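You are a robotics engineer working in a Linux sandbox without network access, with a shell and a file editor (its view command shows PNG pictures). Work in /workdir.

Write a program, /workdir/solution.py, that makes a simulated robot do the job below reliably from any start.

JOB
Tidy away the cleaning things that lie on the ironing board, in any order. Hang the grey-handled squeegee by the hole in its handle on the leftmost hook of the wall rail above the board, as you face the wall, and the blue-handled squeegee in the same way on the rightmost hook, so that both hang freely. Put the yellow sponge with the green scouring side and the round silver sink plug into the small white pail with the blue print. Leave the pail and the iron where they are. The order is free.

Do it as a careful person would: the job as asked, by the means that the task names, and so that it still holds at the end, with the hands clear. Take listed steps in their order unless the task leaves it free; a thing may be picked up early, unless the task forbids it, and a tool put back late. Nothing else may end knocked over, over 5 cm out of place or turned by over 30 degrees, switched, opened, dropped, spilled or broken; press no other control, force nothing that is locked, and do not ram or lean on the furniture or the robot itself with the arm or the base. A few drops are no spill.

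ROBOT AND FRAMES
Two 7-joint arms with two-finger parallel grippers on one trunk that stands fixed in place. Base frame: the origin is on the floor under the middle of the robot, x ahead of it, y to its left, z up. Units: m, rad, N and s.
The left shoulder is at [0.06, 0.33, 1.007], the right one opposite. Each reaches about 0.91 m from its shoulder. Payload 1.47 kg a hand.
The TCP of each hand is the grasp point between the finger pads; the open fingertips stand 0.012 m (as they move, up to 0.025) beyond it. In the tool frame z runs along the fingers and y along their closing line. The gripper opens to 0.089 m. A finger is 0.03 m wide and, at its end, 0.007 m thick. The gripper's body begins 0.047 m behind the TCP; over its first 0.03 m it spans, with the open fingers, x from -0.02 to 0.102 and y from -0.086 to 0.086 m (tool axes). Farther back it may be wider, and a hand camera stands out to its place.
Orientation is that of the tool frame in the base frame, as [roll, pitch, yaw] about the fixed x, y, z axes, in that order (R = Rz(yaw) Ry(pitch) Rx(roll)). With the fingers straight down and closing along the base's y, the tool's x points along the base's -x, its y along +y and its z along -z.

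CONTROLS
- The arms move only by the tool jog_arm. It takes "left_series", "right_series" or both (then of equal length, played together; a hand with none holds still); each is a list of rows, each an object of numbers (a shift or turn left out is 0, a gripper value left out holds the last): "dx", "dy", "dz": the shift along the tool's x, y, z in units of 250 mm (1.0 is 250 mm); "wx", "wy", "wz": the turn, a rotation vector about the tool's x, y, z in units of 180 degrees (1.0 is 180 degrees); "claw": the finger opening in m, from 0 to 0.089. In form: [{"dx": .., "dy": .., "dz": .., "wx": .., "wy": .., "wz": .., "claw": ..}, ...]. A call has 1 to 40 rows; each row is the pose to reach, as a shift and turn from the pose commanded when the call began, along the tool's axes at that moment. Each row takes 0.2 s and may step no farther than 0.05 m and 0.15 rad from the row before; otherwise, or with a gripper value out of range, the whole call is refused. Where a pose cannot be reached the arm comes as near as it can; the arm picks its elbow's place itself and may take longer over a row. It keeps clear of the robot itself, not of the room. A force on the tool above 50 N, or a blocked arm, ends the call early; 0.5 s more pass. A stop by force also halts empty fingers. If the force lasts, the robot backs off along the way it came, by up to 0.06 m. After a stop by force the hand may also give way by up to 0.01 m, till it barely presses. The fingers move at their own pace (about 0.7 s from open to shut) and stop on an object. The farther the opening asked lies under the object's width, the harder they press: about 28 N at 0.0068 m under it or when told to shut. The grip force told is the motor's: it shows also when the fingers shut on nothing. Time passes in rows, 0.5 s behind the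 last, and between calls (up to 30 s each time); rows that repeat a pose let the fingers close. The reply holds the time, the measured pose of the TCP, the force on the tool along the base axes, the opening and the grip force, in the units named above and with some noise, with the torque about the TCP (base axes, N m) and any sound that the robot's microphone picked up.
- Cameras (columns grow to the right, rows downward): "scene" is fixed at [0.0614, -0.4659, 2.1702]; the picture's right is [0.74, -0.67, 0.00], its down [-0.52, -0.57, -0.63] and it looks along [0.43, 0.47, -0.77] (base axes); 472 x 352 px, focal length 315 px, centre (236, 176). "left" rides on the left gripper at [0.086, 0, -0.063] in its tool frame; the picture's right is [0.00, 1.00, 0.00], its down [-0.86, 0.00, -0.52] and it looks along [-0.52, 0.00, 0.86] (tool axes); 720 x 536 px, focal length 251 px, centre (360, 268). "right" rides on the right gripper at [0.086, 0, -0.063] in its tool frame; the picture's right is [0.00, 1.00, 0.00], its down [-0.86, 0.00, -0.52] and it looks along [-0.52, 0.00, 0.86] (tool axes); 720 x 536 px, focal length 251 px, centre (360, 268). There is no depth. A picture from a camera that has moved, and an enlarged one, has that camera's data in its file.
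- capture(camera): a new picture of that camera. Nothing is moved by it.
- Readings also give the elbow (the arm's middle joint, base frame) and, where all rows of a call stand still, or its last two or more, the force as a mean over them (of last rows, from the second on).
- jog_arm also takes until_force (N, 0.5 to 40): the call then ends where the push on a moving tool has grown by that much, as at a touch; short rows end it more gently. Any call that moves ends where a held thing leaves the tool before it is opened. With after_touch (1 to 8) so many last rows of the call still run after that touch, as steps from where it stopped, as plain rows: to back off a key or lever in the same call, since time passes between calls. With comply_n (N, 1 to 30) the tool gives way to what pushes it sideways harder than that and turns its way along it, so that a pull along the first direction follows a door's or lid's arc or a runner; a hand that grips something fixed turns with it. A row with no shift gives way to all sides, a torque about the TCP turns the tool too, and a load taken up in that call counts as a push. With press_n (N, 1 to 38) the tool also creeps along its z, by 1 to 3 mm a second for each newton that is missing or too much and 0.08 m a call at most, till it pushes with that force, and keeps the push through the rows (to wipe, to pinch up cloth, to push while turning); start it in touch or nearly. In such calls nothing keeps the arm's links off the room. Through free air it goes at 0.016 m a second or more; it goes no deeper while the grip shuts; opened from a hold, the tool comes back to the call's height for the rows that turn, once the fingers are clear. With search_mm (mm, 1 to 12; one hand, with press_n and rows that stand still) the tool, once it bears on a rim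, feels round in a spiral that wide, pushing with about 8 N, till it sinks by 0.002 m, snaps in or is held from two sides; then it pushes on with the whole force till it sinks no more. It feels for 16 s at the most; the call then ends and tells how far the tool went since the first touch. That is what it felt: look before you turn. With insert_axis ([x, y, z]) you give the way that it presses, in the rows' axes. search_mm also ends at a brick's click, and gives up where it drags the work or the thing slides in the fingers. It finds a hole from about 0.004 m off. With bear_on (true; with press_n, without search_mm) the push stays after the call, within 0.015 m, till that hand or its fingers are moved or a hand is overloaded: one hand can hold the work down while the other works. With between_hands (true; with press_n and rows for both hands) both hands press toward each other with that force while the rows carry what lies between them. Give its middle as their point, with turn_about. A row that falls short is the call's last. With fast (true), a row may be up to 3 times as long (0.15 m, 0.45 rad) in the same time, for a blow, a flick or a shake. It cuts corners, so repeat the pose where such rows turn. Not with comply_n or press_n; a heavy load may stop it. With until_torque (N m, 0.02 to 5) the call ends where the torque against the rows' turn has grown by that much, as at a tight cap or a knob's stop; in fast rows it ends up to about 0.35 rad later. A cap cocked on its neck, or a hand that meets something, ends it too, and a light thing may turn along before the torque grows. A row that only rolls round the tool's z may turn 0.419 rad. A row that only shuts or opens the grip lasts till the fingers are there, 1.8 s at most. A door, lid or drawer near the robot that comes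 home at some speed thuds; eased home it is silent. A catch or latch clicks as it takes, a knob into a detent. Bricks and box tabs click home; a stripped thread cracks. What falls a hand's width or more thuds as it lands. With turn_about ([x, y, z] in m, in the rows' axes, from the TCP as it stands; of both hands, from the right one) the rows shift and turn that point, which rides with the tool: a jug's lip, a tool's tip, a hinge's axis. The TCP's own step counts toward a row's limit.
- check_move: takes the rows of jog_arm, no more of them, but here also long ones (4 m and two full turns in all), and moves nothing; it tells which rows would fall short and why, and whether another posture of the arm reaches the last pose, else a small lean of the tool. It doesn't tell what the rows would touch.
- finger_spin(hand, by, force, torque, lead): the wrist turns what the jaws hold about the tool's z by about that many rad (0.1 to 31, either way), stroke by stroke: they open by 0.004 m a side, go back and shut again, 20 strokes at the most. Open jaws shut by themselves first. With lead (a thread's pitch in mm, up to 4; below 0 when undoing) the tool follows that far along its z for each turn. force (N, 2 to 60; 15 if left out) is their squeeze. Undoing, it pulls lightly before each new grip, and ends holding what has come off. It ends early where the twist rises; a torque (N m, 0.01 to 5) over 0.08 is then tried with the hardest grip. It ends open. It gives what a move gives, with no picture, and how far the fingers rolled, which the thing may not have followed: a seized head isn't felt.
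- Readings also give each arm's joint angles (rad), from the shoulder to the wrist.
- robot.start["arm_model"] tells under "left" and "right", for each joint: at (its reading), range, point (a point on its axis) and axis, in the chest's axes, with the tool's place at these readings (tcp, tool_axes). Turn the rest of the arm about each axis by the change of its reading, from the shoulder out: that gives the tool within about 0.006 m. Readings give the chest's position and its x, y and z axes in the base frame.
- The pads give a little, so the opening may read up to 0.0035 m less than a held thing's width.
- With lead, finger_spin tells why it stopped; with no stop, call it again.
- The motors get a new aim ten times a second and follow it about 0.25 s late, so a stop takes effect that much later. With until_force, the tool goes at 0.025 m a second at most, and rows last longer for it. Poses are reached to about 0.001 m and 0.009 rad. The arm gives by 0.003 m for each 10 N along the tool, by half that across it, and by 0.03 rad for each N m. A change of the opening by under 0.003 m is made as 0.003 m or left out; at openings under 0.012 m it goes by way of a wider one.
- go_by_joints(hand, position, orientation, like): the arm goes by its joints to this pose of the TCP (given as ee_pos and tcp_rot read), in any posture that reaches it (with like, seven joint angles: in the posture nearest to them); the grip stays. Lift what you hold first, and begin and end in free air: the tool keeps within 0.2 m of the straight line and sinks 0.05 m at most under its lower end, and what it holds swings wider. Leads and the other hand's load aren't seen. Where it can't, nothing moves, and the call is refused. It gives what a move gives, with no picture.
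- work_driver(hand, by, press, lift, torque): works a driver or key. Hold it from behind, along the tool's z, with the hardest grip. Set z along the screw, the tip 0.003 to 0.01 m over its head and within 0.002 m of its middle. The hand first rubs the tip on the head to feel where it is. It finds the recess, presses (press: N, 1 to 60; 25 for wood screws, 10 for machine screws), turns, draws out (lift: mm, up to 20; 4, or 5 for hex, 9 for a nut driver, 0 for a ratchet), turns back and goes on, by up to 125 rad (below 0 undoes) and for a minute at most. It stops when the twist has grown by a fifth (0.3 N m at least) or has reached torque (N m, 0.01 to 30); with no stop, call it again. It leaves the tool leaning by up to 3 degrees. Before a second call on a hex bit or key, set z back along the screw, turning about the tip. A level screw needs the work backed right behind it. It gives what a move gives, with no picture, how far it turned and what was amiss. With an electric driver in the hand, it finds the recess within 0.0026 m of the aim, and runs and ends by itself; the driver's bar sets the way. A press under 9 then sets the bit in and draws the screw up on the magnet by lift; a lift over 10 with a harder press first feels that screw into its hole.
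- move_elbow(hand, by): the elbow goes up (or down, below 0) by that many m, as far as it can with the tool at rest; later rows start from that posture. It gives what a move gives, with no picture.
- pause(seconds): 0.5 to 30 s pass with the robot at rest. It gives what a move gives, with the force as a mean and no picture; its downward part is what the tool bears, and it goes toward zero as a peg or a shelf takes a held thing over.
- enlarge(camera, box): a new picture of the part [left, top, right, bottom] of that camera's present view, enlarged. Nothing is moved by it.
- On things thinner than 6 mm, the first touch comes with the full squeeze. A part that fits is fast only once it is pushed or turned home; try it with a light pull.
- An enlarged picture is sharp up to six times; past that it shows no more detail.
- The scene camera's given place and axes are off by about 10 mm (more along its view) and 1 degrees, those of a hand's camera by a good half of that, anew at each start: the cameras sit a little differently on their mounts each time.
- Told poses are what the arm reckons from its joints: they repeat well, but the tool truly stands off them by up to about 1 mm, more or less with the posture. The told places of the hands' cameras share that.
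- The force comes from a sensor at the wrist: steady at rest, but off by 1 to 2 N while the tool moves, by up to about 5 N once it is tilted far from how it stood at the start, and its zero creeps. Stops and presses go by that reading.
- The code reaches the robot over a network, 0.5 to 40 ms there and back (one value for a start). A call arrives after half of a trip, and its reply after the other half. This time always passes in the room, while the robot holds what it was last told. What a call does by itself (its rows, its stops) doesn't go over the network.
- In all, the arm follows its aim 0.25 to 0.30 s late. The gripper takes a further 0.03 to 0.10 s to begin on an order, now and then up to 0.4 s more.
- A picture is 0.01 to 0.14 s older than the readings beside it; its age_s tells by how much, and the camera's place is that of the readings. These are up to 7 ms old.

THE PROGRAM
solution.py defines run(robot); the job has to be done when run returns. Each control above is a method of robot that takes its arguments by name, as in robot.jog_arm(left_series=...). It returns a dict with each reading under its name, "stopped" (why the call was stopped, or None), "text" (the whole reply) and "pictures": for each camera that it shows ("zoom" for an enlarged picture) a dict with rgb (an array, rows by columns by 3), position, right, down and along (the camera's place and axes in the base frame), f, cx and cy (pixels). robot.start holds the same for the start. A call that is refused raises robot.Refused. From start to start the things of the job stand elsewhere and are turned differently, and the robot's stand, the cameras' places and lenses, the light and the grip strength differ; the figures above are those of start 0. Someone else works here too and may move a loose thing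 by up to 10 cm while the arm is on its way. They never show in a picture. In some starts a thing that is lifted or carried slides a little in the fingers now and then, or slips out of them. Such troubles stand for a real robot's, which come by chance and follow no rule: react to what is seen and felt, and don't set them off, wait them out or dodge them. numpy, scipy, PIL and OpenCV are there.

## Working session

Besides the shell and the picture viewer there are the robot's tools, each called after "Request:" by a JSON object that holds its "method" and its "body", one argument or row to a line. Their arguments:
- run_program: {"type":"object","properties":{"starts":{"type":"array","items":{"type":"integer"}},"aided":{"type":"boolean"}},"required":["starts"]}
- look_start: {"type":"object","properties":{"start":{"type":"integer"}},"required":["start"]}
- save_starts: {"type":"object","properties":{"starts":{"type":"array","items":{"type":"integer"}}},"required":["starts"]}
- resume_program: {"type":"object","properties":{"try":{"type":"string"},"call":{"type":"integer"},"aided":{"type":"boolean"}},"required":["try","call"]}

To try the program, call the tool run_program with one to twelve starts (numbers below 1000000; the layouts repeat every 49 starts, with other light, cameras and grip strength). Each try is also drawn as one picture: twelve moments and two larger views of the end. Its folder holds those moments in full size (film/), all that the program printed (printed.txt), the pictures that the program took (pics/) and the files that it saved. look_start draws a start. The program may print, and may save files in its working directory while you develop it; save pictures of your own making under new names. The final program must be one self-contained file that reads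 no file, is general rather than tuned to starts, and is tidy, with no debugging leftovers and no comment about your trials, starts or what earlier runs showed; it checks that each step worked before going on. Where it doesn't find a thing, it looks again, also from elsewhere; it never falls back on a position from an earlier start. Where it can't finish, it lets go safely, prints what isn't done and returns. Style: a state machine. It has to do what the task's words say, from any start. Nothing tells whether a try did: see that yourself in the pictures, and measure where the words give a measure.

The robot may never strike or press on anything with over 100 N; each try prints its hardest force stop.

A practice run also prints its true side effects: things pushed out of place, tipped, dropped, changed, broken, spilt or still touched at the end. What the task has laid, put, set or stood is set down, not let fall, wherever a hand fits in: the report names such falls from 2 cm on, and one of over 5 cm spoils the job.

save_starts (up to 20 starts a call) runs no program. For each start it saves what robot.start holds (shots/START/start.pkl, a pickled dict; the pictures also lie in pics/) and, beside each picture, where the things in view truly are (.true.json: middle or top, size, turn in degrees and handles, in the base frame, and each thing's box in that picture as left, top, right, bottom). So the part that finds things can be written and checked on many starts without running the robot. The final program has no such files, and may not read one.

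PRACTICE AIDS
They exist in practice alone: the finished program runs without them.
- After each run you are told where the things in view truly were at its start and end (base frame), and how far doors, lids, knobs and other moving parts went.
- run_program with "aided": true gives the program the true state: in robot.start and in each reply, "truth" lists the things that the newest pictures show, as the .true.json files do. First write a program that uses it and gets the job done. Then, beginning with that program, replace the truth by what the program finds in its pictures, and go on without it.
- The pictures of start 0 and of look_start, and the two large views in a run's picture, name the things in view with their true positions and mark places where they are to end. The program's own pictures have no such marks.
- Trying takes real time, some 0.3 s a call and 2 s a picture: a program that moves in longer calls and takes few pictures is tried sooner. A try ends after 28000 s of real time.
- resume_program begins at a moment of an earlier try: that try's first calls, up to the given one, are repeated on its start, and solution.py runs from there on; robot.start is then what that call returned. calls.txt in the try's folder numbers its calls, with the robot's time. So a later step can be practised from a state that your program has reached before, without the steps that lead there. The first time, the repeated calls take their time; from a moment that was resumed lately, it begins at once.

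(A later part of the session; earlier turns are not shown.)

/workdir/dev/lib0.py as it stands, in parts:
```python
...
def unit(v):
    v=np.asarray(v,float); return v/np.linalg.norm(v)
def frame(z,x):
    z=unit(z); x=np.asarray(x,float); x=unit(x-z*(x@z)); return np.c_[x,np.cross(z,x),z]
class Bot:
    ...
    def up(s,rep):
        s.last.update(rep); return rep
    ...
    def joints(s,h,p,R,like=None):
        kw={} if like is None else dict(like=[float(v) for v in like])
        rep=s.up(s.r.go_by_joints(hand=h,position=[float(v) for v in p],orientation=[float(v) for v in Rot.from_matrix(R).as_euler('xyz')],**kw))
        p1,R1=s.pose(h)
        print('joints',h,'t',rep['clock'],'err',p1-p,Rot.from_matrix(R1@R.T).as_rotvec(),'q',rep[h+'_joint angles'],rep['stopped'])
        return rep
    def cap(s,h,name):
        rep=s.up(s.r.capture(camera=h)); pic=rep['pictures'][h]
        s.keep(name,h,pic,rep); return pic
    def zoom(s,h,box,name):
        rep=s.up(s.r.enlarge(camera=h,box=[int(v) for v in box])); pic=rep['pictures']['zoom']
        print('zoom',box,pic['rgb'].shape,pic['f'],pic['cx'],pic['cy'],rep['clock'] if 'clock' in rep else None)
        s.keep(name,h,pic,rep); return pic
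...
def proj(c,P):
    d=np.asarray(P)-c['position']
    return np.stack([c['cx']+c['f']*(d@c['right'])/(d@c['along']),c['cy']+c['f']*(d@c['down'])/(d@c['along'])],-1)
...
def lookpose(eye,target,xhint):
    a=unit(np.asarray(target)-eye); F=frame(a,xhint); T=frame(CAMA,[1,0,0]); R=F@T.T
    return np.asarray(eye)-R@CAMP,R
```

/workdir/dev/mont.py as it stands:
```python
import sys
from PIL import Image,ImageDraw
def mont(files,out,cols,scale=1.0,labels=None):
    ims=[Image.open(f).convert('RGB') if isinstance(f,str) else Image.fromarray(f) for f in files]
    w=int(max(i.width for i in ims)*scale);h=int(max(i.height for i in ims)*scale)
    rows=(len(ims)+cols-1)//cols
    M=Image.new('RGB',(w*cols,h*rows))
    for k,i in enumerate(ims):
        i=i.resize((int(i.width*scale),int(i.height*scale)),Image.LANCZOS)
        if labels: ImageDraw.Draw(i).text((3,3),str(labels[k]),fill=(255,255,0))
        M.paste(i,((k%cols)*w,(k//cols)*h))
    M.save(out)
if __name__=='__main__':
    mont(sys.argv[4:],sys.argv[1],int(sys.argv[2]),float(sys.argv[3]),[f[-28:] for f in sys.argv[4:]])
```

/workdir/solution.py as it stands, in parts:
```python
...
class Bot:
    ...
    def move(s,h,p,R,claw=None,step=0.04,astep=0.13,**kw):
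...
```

View /workdir/view/a.png

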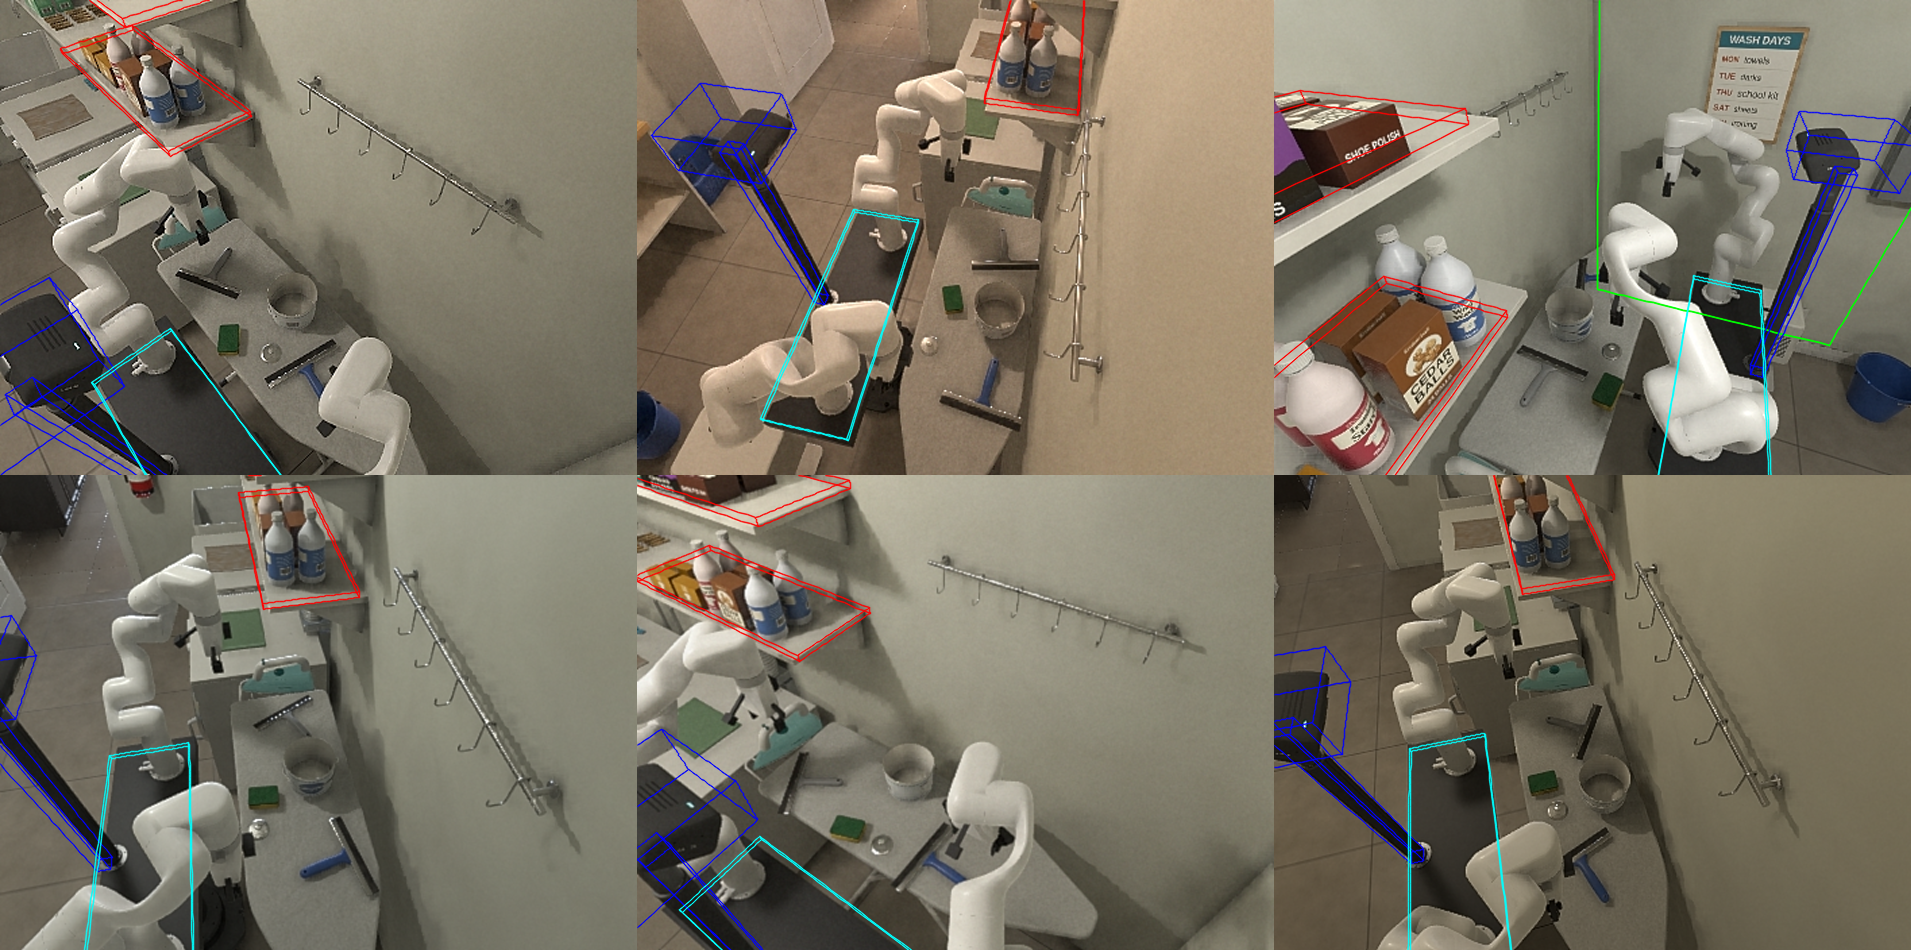

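```bash
cd /workdir; cat > dev/kin1.py <<'E'
def skew(a):
    return np.array([[0,-a[2],a[1]],[a[2],0,-a[0]],[-a[1],a[0],0]])
class Kin:
    def __init__(s,start,h):
        m=start['arm_model'][h]; c=np.array(start['chest position'])
        s.at=np.array(m['at']); s.lim=np.array(m['range']); s.pt=np.array(m['point'])+c; s.ax=np.array(m['axis']); s.ax/=np.linalg.norm(s.ax,axis=1)[:,None]
        s.tcp=np.array(m['tcp'])+c; s.R0=np.array(m['tool_axes']).T
        s.K=[skew(a) for a in s.ax]; s.K2=[k@k for k in s.K]
    def fk(s,q):
        q=np.atleast_2d(q); n=len(q)
        R=np.tile(np.eye(3),(n,1,1)); t=np.zeros((n,3)); P=[];A=[]
        for i in range(7):
            p=R@s.pt[i]+t; P.append(p); A.append(R@s.ax[i]); d=(q[:,i]-s.at[i])[:,None,None]
            R=R@(np.eye(3)+np.sin(d)*s.K[i]+(1-np.cos(d))*s.K2[i]); t=p-R@s.pt[i]
        return R@s.tcp+t,R@s.R0,np.stack(P,1),np.stack(A,1)
    def ik(s,p,Rt,q,it=60,m=0.1):
        q=np.atleast_2d(q).copy()
        for k in range(it):
            t,R,P,A=s.fk(q)
            e=np.c_[p-t,0.3*Rot.from_matrix(Rt@R.transpose(0,2,1)).as_rotvec()]
            J=np.concatenate([np.cross(A,t[:,None]-P),0.3*A],2).transpose(0,2,1)
            dq=(J.transpose(0,2,1)@np.linalg.solve(J@J.transpose(0,2,1)+3e-4*np.eye(6),e[...,None]))[...,0]
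            dq/=np.maximum(1,np.abs(dq).max(1)/0.4)[:,None]
            q=np.clip(q+dq,s.lim[:,0]+m,s.lim[:,1]-m)
        return q,np.linalg.norm(e,axis=1)<1e-3
    def near(s,p,R,q0):
        rng=np.random.default_rng(0); q0=np.array(q0)
        q,ok=s.ik(p,R,q0+rng.normal(size=(100,7))*np.linspace(0,1.5,100)[:,None])
        q=q[ok]
        if not len(q): return None
        return q[np.argmin((((q-q0)*[1.5,1.5,1.2,1,.8,.7,.3])**2).sum(1))]
E
cat dev/lib0.py dev/kin1.py > dev/base1.py; cat >> dev/base1.py <<'E'
def around(pic,P,w):
    u=proj(pic,P); h=w*536/720
    l=np.clip(u[0]-w/2,0,720-w); t=np.clip(u[1]-h/2,0,536-h)
    return [l,t,l+w,t+h]
def goto(b,K,h,p,R,q=None):
    q0=np.array(b.last[h+'_joint angles'])
    if q is None: q=K[h].near(p,R,q0)
    if q is None: print('no ik',h,p); return False
    n=int(np.ceil(np.abs(q-q0).max()/0.9))
    for i in range(1,n+1):
        qi=q0+(q-q0)*i/n; t,Ri,_,_=K[h].fk(qi)
        try: rep=b.joints(h,t[0],Ri[0],qi)
        except b.r.Refused as e: print('refused',e); return False
        print('   dq',np.array(rep[h+'_joint angles'])-qi)
    return True
def claw(b,h,w):
    b.up(b.r.jog_arm(**{h+'_series':[dict(claw=w)]}))
E
cat dev/base1.py > solution.py; cat >> solution.py <<'E'
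def run(robot):
    b=Bot(robot); K={h:Kin(robot.start,h) for h in('left','right')}
    def keepq(n): pickle.dump(dict(b.last),open(n+'_state.pkl','wb'))
    goto(b,K,'left',np.array([0.40,0.14,1.15]),frame([0,0,-1],[-1,0,0]))
    p,R=lookpose(np.array([0.40,-0.2,1.24]),[0.40,0.14,1.24],[0,0,-1]); goto(b,K,'right',p,R)
    for w in (0.089,0.02):
        claw(b,'left',w); pic=b.cap('right',f'gx{w}'); b.zoom('right',[220,164,500,372],f'gx{w}z'); keepq(f'gx{w}')
    goto(b,K,'left',np.array([0.40,0.14,1.15]),frame([0,0,-1],[0,-1,0]))
    for w in (0.089,0.06,0.02):
        claw(b,'left',w); b.zoom('right',[220,164,500,372],f'gy{w}z'); keepq(f'gy{w}z')
    goto(b,K,'left',np.array([0.40,0.14,1.15]),frame([0,0,-1],[0,1,0]))
    for w in (0.089,0.06,0.02):
        claw(b,'left',w); b.zoom('right',[220,164,500,372],f'gb{w}z'); keepq(f'gb{w}z')
    claw(b,'left',0.089)
    p,R=lookpose(np.array([0.40,-0.25,1.3]),[0.25,0.33,1.25],[0,0,-1]); goto(b,K,'right',p,R)
    for i,q in enumerate(([0,0,0,1.57,0,1.0,0],[0,0,0,1.57,1.57,0.3,0],[1.57,0,0,1.57,0,1.57,0])):
        q=np.array(q); goto(b,K,'left',None,None,q); b.cap('right',f'arm{i}'); keepq(f'arm{i}')
    goto(b,K,'left',None,None,K['left'].at)
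    hook=np.array([0.79,-0.3,1.555])
    for i,eye in enumerate(([0.60,-0.3,1.5],[0.66,-0.44,1.53],[0.72,-0.47,1.50],[0.64,-0.16,1.53])):
        p,R=lookpose(np.array(eye),hook+[0,0,0.01],[0,0,-1])
        if goto(b,K,'right',p,R):
            pic=b.cap('right',f'hk{i}'); b.zoom('right',around(pic,hook+[0,0,0.02],240),f'hk{i}z')
E
```

```text
(no output)
```

Request:
{"method": "run_program", "body": {
  "starts": [22]
}}

```text
start 22: the program ran to its end; ended at 49 s after 44 calls; force stops 0; side effects: none; picture: runs/005_start22/film.png
truly, at the start (base frame, m): plug middle [0.263, -0.083, 0.893], turned -8.0 degrees; yogurt pail middle [0.483, 0.05, 0.937], turned -90.0 degrees; squeegee middle [0.415, 0.358, 0.892], turned -141.0 degrees; left laundry hook rail hook top [0.79, 0.2, 1.555], turned -90.0 degrees; squeegee middle [0.413, -0.18, 0.892], turned -90.0 degrees; right laundry hook rail hook top [0.79, -0.3, 1.555], turned -90.0 degrees; sponge middle [0.292, 0.057, 0.895], turned -173.0 degrees; iron heat dial middle [0.428, 0.579, 0.939], turned to 0.0 degrees (shut 0.0, open 270.0); pail handle middle [0.436, 0.05, 0.949], turned to -0.0 degrees (shut 0.0, open 200.0); iron middle [0.413, 0.579, 0.936], turned 0.0 degrees
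truly, at the end (base frame, m): plug middle [0.263, -0.083, 0.893], turned -8.0 degrees; yogurt pail middle [0.483, 0.05, 0.937], turned -90.0 degrees; squeegee middle [0.415, 0.358, 0.892], turned -141.0 degrees; left laundry hook rail hook top [0.79, 0.2, 1.555], turned -90.0 degrees; squeegee middle [0.413, -0.18, 0.892], turned -90.0 degrees; right laundry hook rail hook top [0.79, -0.3, 1.555], turned -90.0 degrees; sponge middle [0.292, 0.057, 0.895], turned -173.0 degrees; iron heat dial middle [0.428, 0.579, 0.939], turned to 0.0 degrees (shut 0.0, open 270.0); pail handle middle [0.436, 0.05, 0.949], turned to -0.0 degrees (shut 0.0, open 200.0); iron middle [0.413, 0.579, 0.936], turned 0.0 degrees
truly, parts that move: iron heat dial turns from 0 (shut) to 270 (open) degrees: 0 at the start, 0 to 0 on the way, 0 at the end; pail handle turns from 0 (shut) to 200 (open) degrees: -0 at the start, -0 to -0 on the way, -0 at the end
003] [-0.0019 -0.0026  0.0014] q [1.564, -0.424, -0.787, 1.775, -0.297, 1.669, 1.581] None
   dq [-0.109   0.0468  0.0555  0.0048  0.0504 -0.021  -0.0492]
joints left t 28.4 err [ 0.0005  0.0001 -0.0001] [-0.     -0.0016 -0.0018] q [1.529, -0.408, -0.766, 1.778, -0.283, 1.662, 2.347] None
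   dq [-0.1199  0.0504  0.0654  0.0064  0.0522 -0.0223 -0.0563]
zoom [220, 164, 500, 372] (536, 720, 3) 646.5 360.0 268.0 None
zoom [220, 164, 500, 372] (536, 720, 3) 646.5 360.0 268.0 None
zoom [220, 164, 500, 372] (536, 720, 3) 646.5 360.0 268.0 None
joints right t 35.0 err [-0.0001  0.0001  0.0005] [-0.0005 -0.0023 -0.0032] q [0.757, -0.309, -0.63, 1.531, 0.799, 1.859, 1.719] None
   dq [-0.0301  0.0041  0.0214  0.0009  0.0063  0.0023 -0.0044]
joints left t 36.6 err [-0.0001  0.0004  0.0003] [-0.0019 -0.0003 -0.0054] q [0.958, -0.265, -0.464, 1.71, -0.169, 1.436, 1.546] None
   dq [-0.0613  0.007   0.0453  0.0013  0.0197 -0.0053 -0.02  ]
joints left t 38.2 err [ 0.0005  0.0004 -0.0001] [-0.0027  0.0014 -0.003 ] q [0.489, -0.133, -0.239, 1.637, -0.086, 1.222, 0.773] None
   dq [-0.0207  0.003   0.0157 -0.0023  0.0083  0.0013 -0.01  ]
joints left t 39.8 err [0.0003 0.0005 0.    ] [ 0.0012 -0.0014 -0.0022] q [0.386, 0.002, -0.387, 1.569, 0.002, 0.998, -0.005] None
   dq [ 0.386  0.002 -0.387 -0.001  0.002 -0.002 -0.005]
joints left t 41.6 err [-0.0004  0.0007  0.0004] [ 0.001  -0.0009 -0.0025] q [0.372, 0.002, -0.374, 1.567, 0.787, 0.653, -0.005] None
   dq [ 0.179   0.001  -0.1805 -0.0025  0.001   0.004  -0.0025]
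joints left t 43.2 err [ 0.0003  0.0004 -0.0003] [ 0.0004 -0.0015  0.0001] q [0.358, 0.002, -0.36, 1.569, 1.574, 0.3, -0.003] None
   dq [ 0.358  0.002 -0.36  -0.001  0.004 -0.    -0.003]
refused it found no way there; nothing moved
joints left t 45.3 err [-0.0005 -0.0005  0.0002] [ 0.0045 -0.0041 -0.0009] q [0.714, -0.291, -0.407, 1.607, 0.88, 0.935, -0.789] None
   dq [-0.0312  0.0061  0.023  -0.0034  0.0109  0.0074 -0.0086]
joints left t 46.9 err [0.0001 0.0006 0.0005] [-0.0008  0.0004 -0.0011] q [1.114, -0.59, -0.494, 1.649, 0.176, 1.559, -1.567] None
   dq [-0.0184  0.0061  0.006  -0.0028  0.0118  0.0039 -0.0093]
joints left t 48.5 err [-0.0002  0.0003 -0.0003] [-0.0074 -0.0011  0.0026] q [1.484, -0.885, -0.569, 1.7, -0.525, 2.164, -2.356] None
   dq [-0.0357  0.0102  0.001   0.0069  0.0157 -0.0187 -0.0209]
no ik right [ 0.6788 -0.3     1.571 ]
no ik right [ 0.7201 -0.3752  1.5885]
no ik right [ 0.7497 -0.3978  1.5718]
no ik right [ 0.7051 -0.2208  1.5874]
```

```bash
cd /workdir; cat > dev/gview.py <<'E'
import sys;sys.path.insert(0,'dev')
from lib0 import *
import cv2
from mont import mont
D='runs/005_start22/'
ims=[]
for n,st,ax in (('gx0.089z','gx0.089',0),('gx0.02z','gx0.02',0),('gy0.06z','gy0.06z',1),('gb0.089z','gb0.089z',1),('gb0.06z','gb0.06z',1),('gb0.02z','gb0.02z',1)):
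    c=pickle.load(open(D+n+'.pkl','rb'))['pic']; s=pickle.load(open(D+st+'_state.pkl','rb'))
    p=np.array(s['left_ee_pos']);R=Rot.from_euler('xyz',s['left_tcp_rot']).as_matrix()
    im=(255*(c['rgb']/255.)**0.7).astype(np.uint8).copy()
    for u in np.arange(-0.1,0.121,0.02):
        for z in np.arange(-0.2,0.041,0.02):
            v=np.zeros(3);v[ax]=u;v[2]=z
            x=proj(c,p+R@v); cv2.circle(im,tuple(np.round(x).astype(int)),3 if abs(u)+abs(z)<1e-6 else 1,(255,0,0) if abs(u)<1e-6 or abs(z)<1e-6 or abs(z+0.1)<1e-6 else (0,160,255),-1)
    ims.append(im[::-1,::-1][20:520,130:600].copy())
mont(ims,'view/a.png',3,1.3)
E
python3 dev/gview.py
```

```text
(no output)
```

View /workdir/view/a.png

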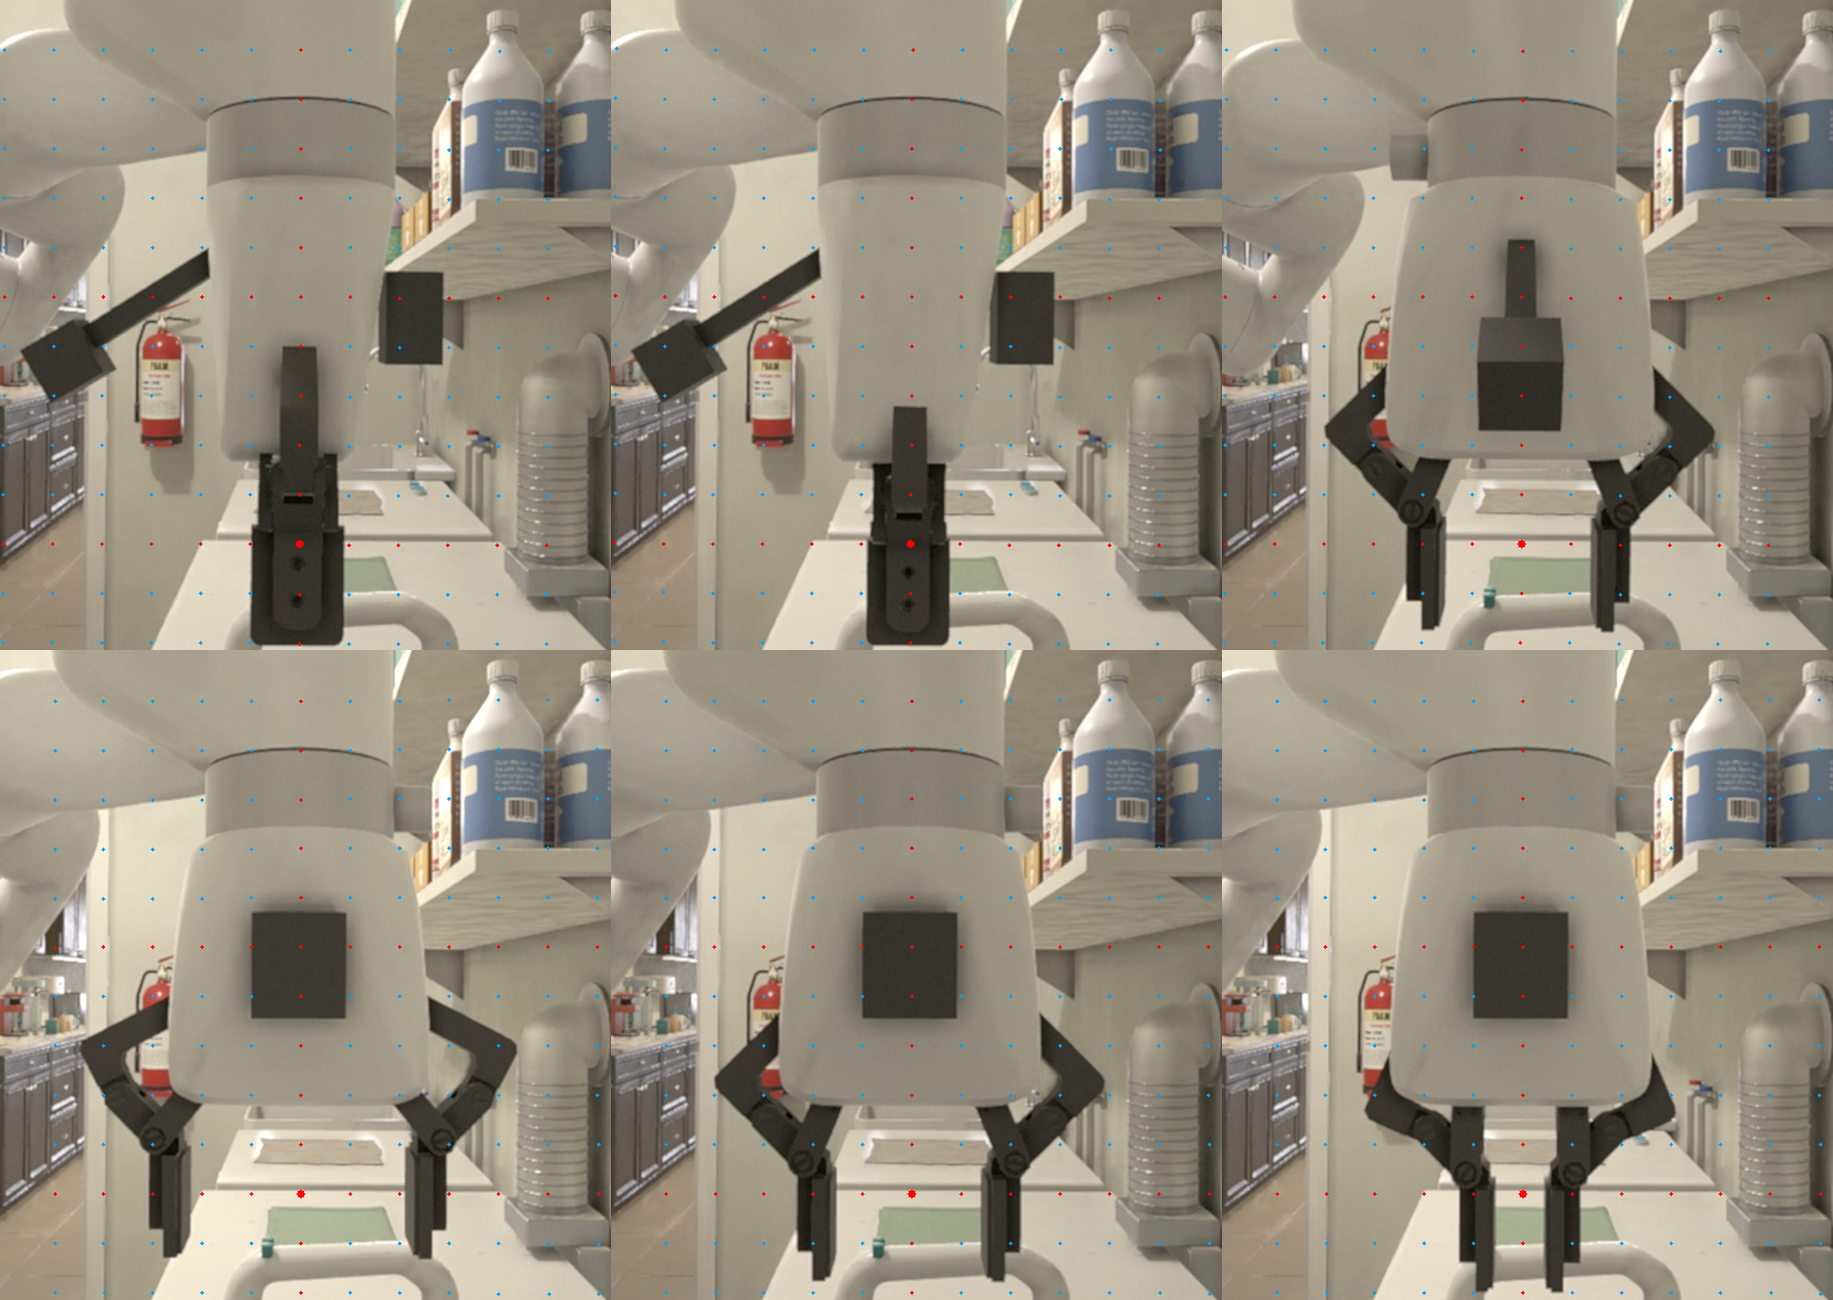

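```bash
cd /workdir; cat > dev/aview.py <<'E'
import sys;sys.path.insert(0,'dev')
from base1 import *
import cv2
from mont import mont
D='runs/005_start22/'
st=pickle.load(open('shots/22/start.pkl','rb'))
# capsules in the zero posture, relative to the shoulder: link, a, b, radius
CAPS=[(0,[0,0,-0.1],[0,0,-0.03],0.062),(0,[0,0,0],[0,0.05,0],0.06),
(1,[0,-0.05,0],[0,-0.05,0.06],0.058),(1,[0,-0.05,0.06],[0,0,0.17],0.058),
(2,[0,0,0.17],[0.0525,-0.03,0.293],0.055),(2,[0.0525,-0.05,0.293],[0.0525,0,0.293],0.052),
(3,[0.0525,0.05,0.293],[0.0525,0,0.293],0.052),(3,[0.0525,0.05,0.293],[-0.025,0.0,0.40],0.055),(3,[-0.025,0,0.40],[-0.025,0,0.47],0.048),
(4,[-0.025,0,0.47],[-0.025,0.065,0.57],0.04),(4,[-0.025,0.065,0.57],[-0.025,0.06,0.6355],0.04),
(5,[-0.025,-0.02,0.6355],[-0.025,0.02,0.6355],0.045),(5,[-0.025,0,0.6355],[-0.101,0,0.62],0.048),(5,[-0.101,0,0.62],[-0.101,0,0.73],0.042)]
def frames(k,q):
    R=np.eye(3);t=np.zeros(3);o=[]
    for i in range(7):
        p=R@k.pt[i]+t; d=q[i]-k.at[i]; R=R@(np.eye(3)+np.sin(d)*k.K[i]+(1-np.cos(d))*k.K2[i]); t=p-R@k.pt[i]; o.append((R,t))
    return o
def draw(im,c,k,q,sc=1,off=np.zeros(3)):
    F0=frames(k,np.zeros(7));F=frames(k,q)
    for l,a,b,r in CAPS:
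        for u in np.linspace(0,1,3):
            P=k.pt[0]+np.array(a)*(1-u)+np.array(b)*u; P=F0[l][0].T@(P-F0[l][1]); P=F[l][0]@P+F[l][1]+off
            d=P-c['position'];D=np.linalg.norm(d);d/=D
            if d@c['along']<0.3: continue
            e1=unit(np.cross(d,[0.1,0.2,1]));e2=np.cross(d,e1);t=np.linspace(0,6.283,40)[:,None]
            Q=c['position']+d*np.sqrt(1-(r/D)**2)+r/D*(np.cos(t)*e1+np.sin(t)*e2)
            cv2.polylines(im,[(proj(c,Q)*sc).astype(np.int32)],True,[(255,0,0),(0,200,0),(0,0,255)][l%3],1,cv2.LINE_AA)
if __name__=='__main__':
    ims=[]
    for n in('arm0','arm1','gx0.089'):
        c=pickle.load(open(D+n+'.pkl','rb'))['pic']; s=pickle.load(open(D+n+'_state.pkl','rb'))
        im=cv2.resize(c['rgb'],None,fx=2,fy=2,interpolation=cv2.INTER_CUBIC);raw=im.copy();draw(im,c,Kin(st,'left'),s['left_joint angles'],2,np.array([0,0,-0.012]))
        ims.append(im[::-1,::-1][250:850,400:1030].copy())
    for s in(13,23,22):
        d=pickle.load(open(f'shots/{s}/start.pkl','rb'));c=d['pictures']['scene']
        im=cv2.resize(c['rgb'],None,fx=3,fy=3,interpolation=cv2.INTER_CUBIC)
        for h in('left','right'): draw(im,c,Kin(d,h),d[h+'_joint angles'],3)
        x,y={13:(650,420),23:(0,450),22:(0,330)}[s]
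        ims.append(im[y:y+600,x:x+630].copy())
    mont(ims,'view/a.png',3,1)
E
python3 dev/aview.py
```

```text
(no output)
```

View /workdir/view/a.png

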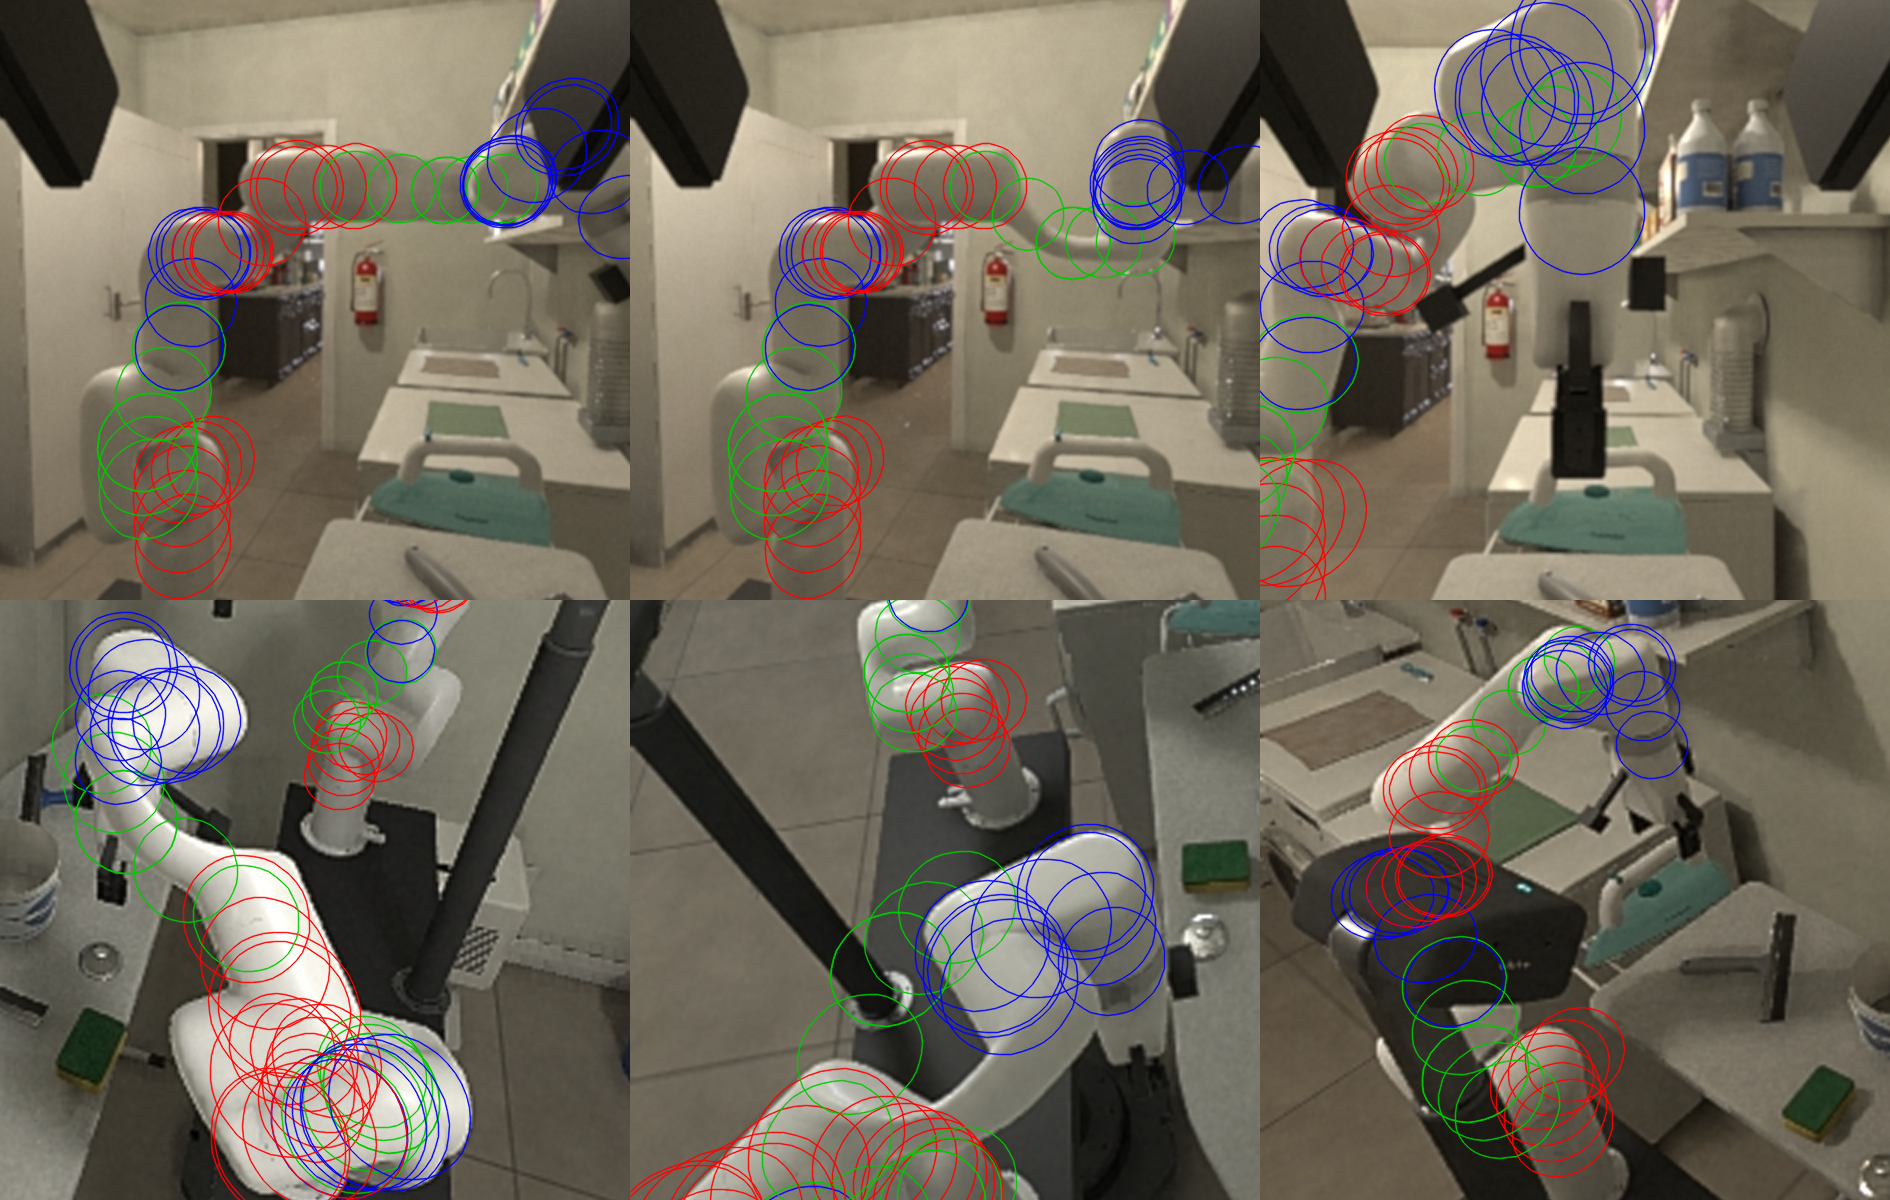

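```bash
cd /workdir; cat dev/base1.py > solution.py; cat >> solution.py <<'E'
def run(robot):
    b=Bot(robot); K={h:Kin(robot.start,h) for h in('left','right')}
    T={t['name']:t for t in robot.start['truth']}
    hook=np.array(T['right laundry hook rail hook']['top'])
    if hook[0]>0.7:
        sq=np.array([0.392,0.414,0.892])
        p,R=lookpose(sq+[0,0,0.22],sq,[-1,0,0]); b.move('left',p,R); return
    for i,(eye,xh) in enumerate((([-0.17,0,-0.05],[0,0,-1]),([-0.12,-0.12,-0.04],[0,0,-1]),([-0.07,-0.14,-0.03],[0,0,-1]),([-0.12,0.10,-0.04],[0,0,-1]),([-0.15,0.03,0.04],[0,0,1]),([-0.13,-0.1,0.03],[0,0,1]),([-0.13,0.1,0.02],[0,0,1]))):
        p,R=lookpose(hook+eye,hook+[0,0,0.01],xh)
        if goto(b,K,'right',p,R):
            pic=b.cap('right',f'hk{i}'); b.zoom('right',around(pic,hook+[0,0,0.02],240),f'hk{i}z')
    goto(b,K,'right',None,None,K['right'].at)
    sq=[t for t in robot.start['truth'] if t['name']=='squeegee' and t['centre'][1]<0.1][0]
    c=np.array(sq['centre']); u=unit(np.array(sq['handles'][0])-c); u=unit(u*[1,1,0]); hole=c+u*0.075
    print(c,u)
    for i,(eye,xh) in enumerate((([0,0,0.17],[-1,0,0]),([-0.1,0,0.15],[-1,0,1]),([0.0,-0.1,0.14],[0,-1,1]),([0.08,0.0,0.16],[1,0,1]))):
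        p,R=lookpose(hole+eye,hole,xh)
        if goto(b,K,'right',p,R):
            pic=b.cap('right',f'sq{i}'); b.zoom('right',around(pic,hole,120),f'sq{i}z'); b.zoom('right',around(pic,c,400),f'sq{i}w')
E
sed -i 's/^        print(.   dq.*$//; s/^        print(.joints.,h.*$//; s/^        print(.zoom.,box.*$//' solution.py
```

```text
(no output)
```

Request:
{"method": "run_program", "body": {
  "starts": [22,39],
  "aided": true
}}

```text
start 22: the program ran to its end; ended at 2 s after 1 calls; force stops 0; side effects: none; picture: runs/006_start22/film.png
truly, at the start (base frame, m): plug middle [0.263, -0.083, 0.893], turned -8.0 degrees; yogurt pail middle [0.483, 0.05, 0.937], turned -90.0 degrees; squeegee middle [0.415, 0.358, 0.892], turned -141.0 degrees; left laundry hook rail hook top [0.79, 0.2, 1.555], turned -90.0 degrees; squeegee middle [0.413, -0.18, 0.892], turned -90.0 degrees; right laundry hook rail hook top [0.79, -0.3, 1.555], turned -90.0 degrees; sponge middle [0.292, 0.057, 0.895], turned -173.0 degrees; iron heat dial middle [0.428, 0.579, 0.939], turned to 0.0 degrees (shut 0.0, open 270.0); pail handle middle [0.436, 0.05, 0.949], turned to -0.0 degrees (shut 0.0, open 200.0); iron middle [0.413, 0.579, 0.936], turned 0.0 degrees
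truly, at the end (base frame, m): plug middle [0.263, -0.083, 0.893], turned -8.0 degrees; yogurt pail middle [0.483, 0.05, 0.937], turned -90.0 degrees; squeegee middle [0.415, 0.358, 0.892], turned -141.0 degrees; left laundry hook rail hook top [0.79, 0.2, 1.555], turned -90.0 degrees; squeegee middle [0.413, -0.18, 0.892], turned -90.0 degrees; right laundry hook rail hook top [0.79, -0.3, 1.555], turned -90.0 degrees; sponge middle [0.292, 0.057, 0.895], turned -173.0 degrees; iron heat dial middle [0.428, 0.579, 0.939], turned to 0.0 degrees (shut 0.0, open 270.0); iron middle [0.413, 0.579, 0.936], turned 0.0 degrees; pail handle middle [0.436, 0.05, 0.949], turned to -0.0 degrees (shut 0.0, open 200.0); ironing board middle [0.413, 0.02, 0.439], turned -90.0 degrees
truly, parts that move: iron heat dial turns from 0 (shut) to 270 (open) degrees: 0 at the start, 0 to 0 on the way, 0 at the end; pail handle turns from 0 (shut) to 200 (open) degrees: -0 at the start, -0 to -0 on the way, -0 at the end
move left t 2.1 err [-0.0003 -0.0005 -0.0009] [-0.0014  0.0055 -0.0008] q [1.859, -0.984, -1.388, 1.649, -0.688, 2.162, -2.587] None []

start 39: the program ran to its end; ended at 49 s after 47 calls; force stops 0; side effects: none; picture: runs/006_start39/film.png
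truly, at the start (base frame, m): plug middle [0.26, -0.136, 0.893], turned -69.0 degrees; yogurt pail middle [0.415, -0.088, 0.937], turned 4.0 degrees; squeegee middle [0.407, 0.19, 0.892], turned -108.0 degrees; left laundry hook rail hook top [0.59, 0.2, 1.555], turned -90.0 degrees; squeegee middle [0.315, -0.313, 0.892], turned -1.0 degrees; right laundry hook rail hook top [0.59, -0.3, 1.555], turned -90.0 degrees; sponge middle [0.262, -0.022, 0.895], turned 89.0 degrees; iron heat dial middle [0.375, 0.468, 0.939], turned to 0.0 degrees (shut 0.0, open 270.0); pail handle middle [0.418, -0.135, 0.949], turned to -0.0 degrees (shut 0.0, open 200.0); iron middle [0.36, 0.468, 0.936], turned 0.0 degrees; wool wash bottle middle [0.406, 0.657, 1.465], turned -117.0 degrees; wool wash bottle middle [0.502, 0.656, 1.465], turned -98.0 degrees
truly, at the end (base frame, m): plug middle [0.26, -0.136, 0.893], turned -69.0 degrees; yogurt pail middle [0.415, -0.088, 0.937], turned 4.0 degrees; squeegee middle [0.407, 0.19, 0.892], turned -108.0 degrees; left laundry hook rail hook top [0.59, 0.2, 1.555], turned -90.0 degrees; squeegee middle [0.315, -0.313, 0.892], turned -1.0 degrees; right laundry hook rail hook top [0.59, -0.3, 1.555], turned -90.0 degrees; sponge middle [0.262, -0.022, 0.895], turned 89.0 degrees; pail handle middle [0.418, -0.135, 0.949], turned to -0.0 degrees (shut 0.0, open 200.0); iron heat dial middle [0.375, 0.468, 0.939], turned to 0.0 degrees (shut 0.0, open 270.0); ironing board middle [0.36, -0.091, 0.439], turned -90.0 degrees; iron middle [0.36, 0.468, 0.936], turned 0.0 degrees; wool wash bottle middle [0.406, 0.657, 1.465], turned -117.0 degrees; wool wash bottle middle [0.502, 0.656, 1.465], turned -98.0 degrees
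truly, parts that move: iron heat dial turns from 0 (shut) to 270 (open) degrees: 0 at the start, 0 to 0 on the way, 0 at the end; pail handle turns from 0 (shut) to 200 (open) degrees: -0 at the start, -0 to -0 on the way, -0 at the end
no ik right [ 0.5278 -0.3622  1.5825]
no ik right [ 0.5576 -0.3647  1.5895]
no ik right [ 0.5316 -0.2513  1.5844]
[ 0.315 -0.313  0.892] [-0.0303 -0.9995 -0.    ]
```

```bash
cd /workdir/runs/006_start39; ls *.png | tr '\n' ' '; python3 ../../dev/mont.py ../../view/a.png 3 0.85 hk?z.png sq0z.png sq1z.png sq2z.png sq3z.png sq2w.png
```

```text
film.png hk0.png hk0z.png hk4.png hk4z.png hk5.png hk5z.png hk6.png hk6z.png sq0.png sq0w.png sq0z.png sq1.png sq1w.png sq1z.png sq2.png sq2w.png sq2z.png sq3.png sq3w.png sq3z.png 
```

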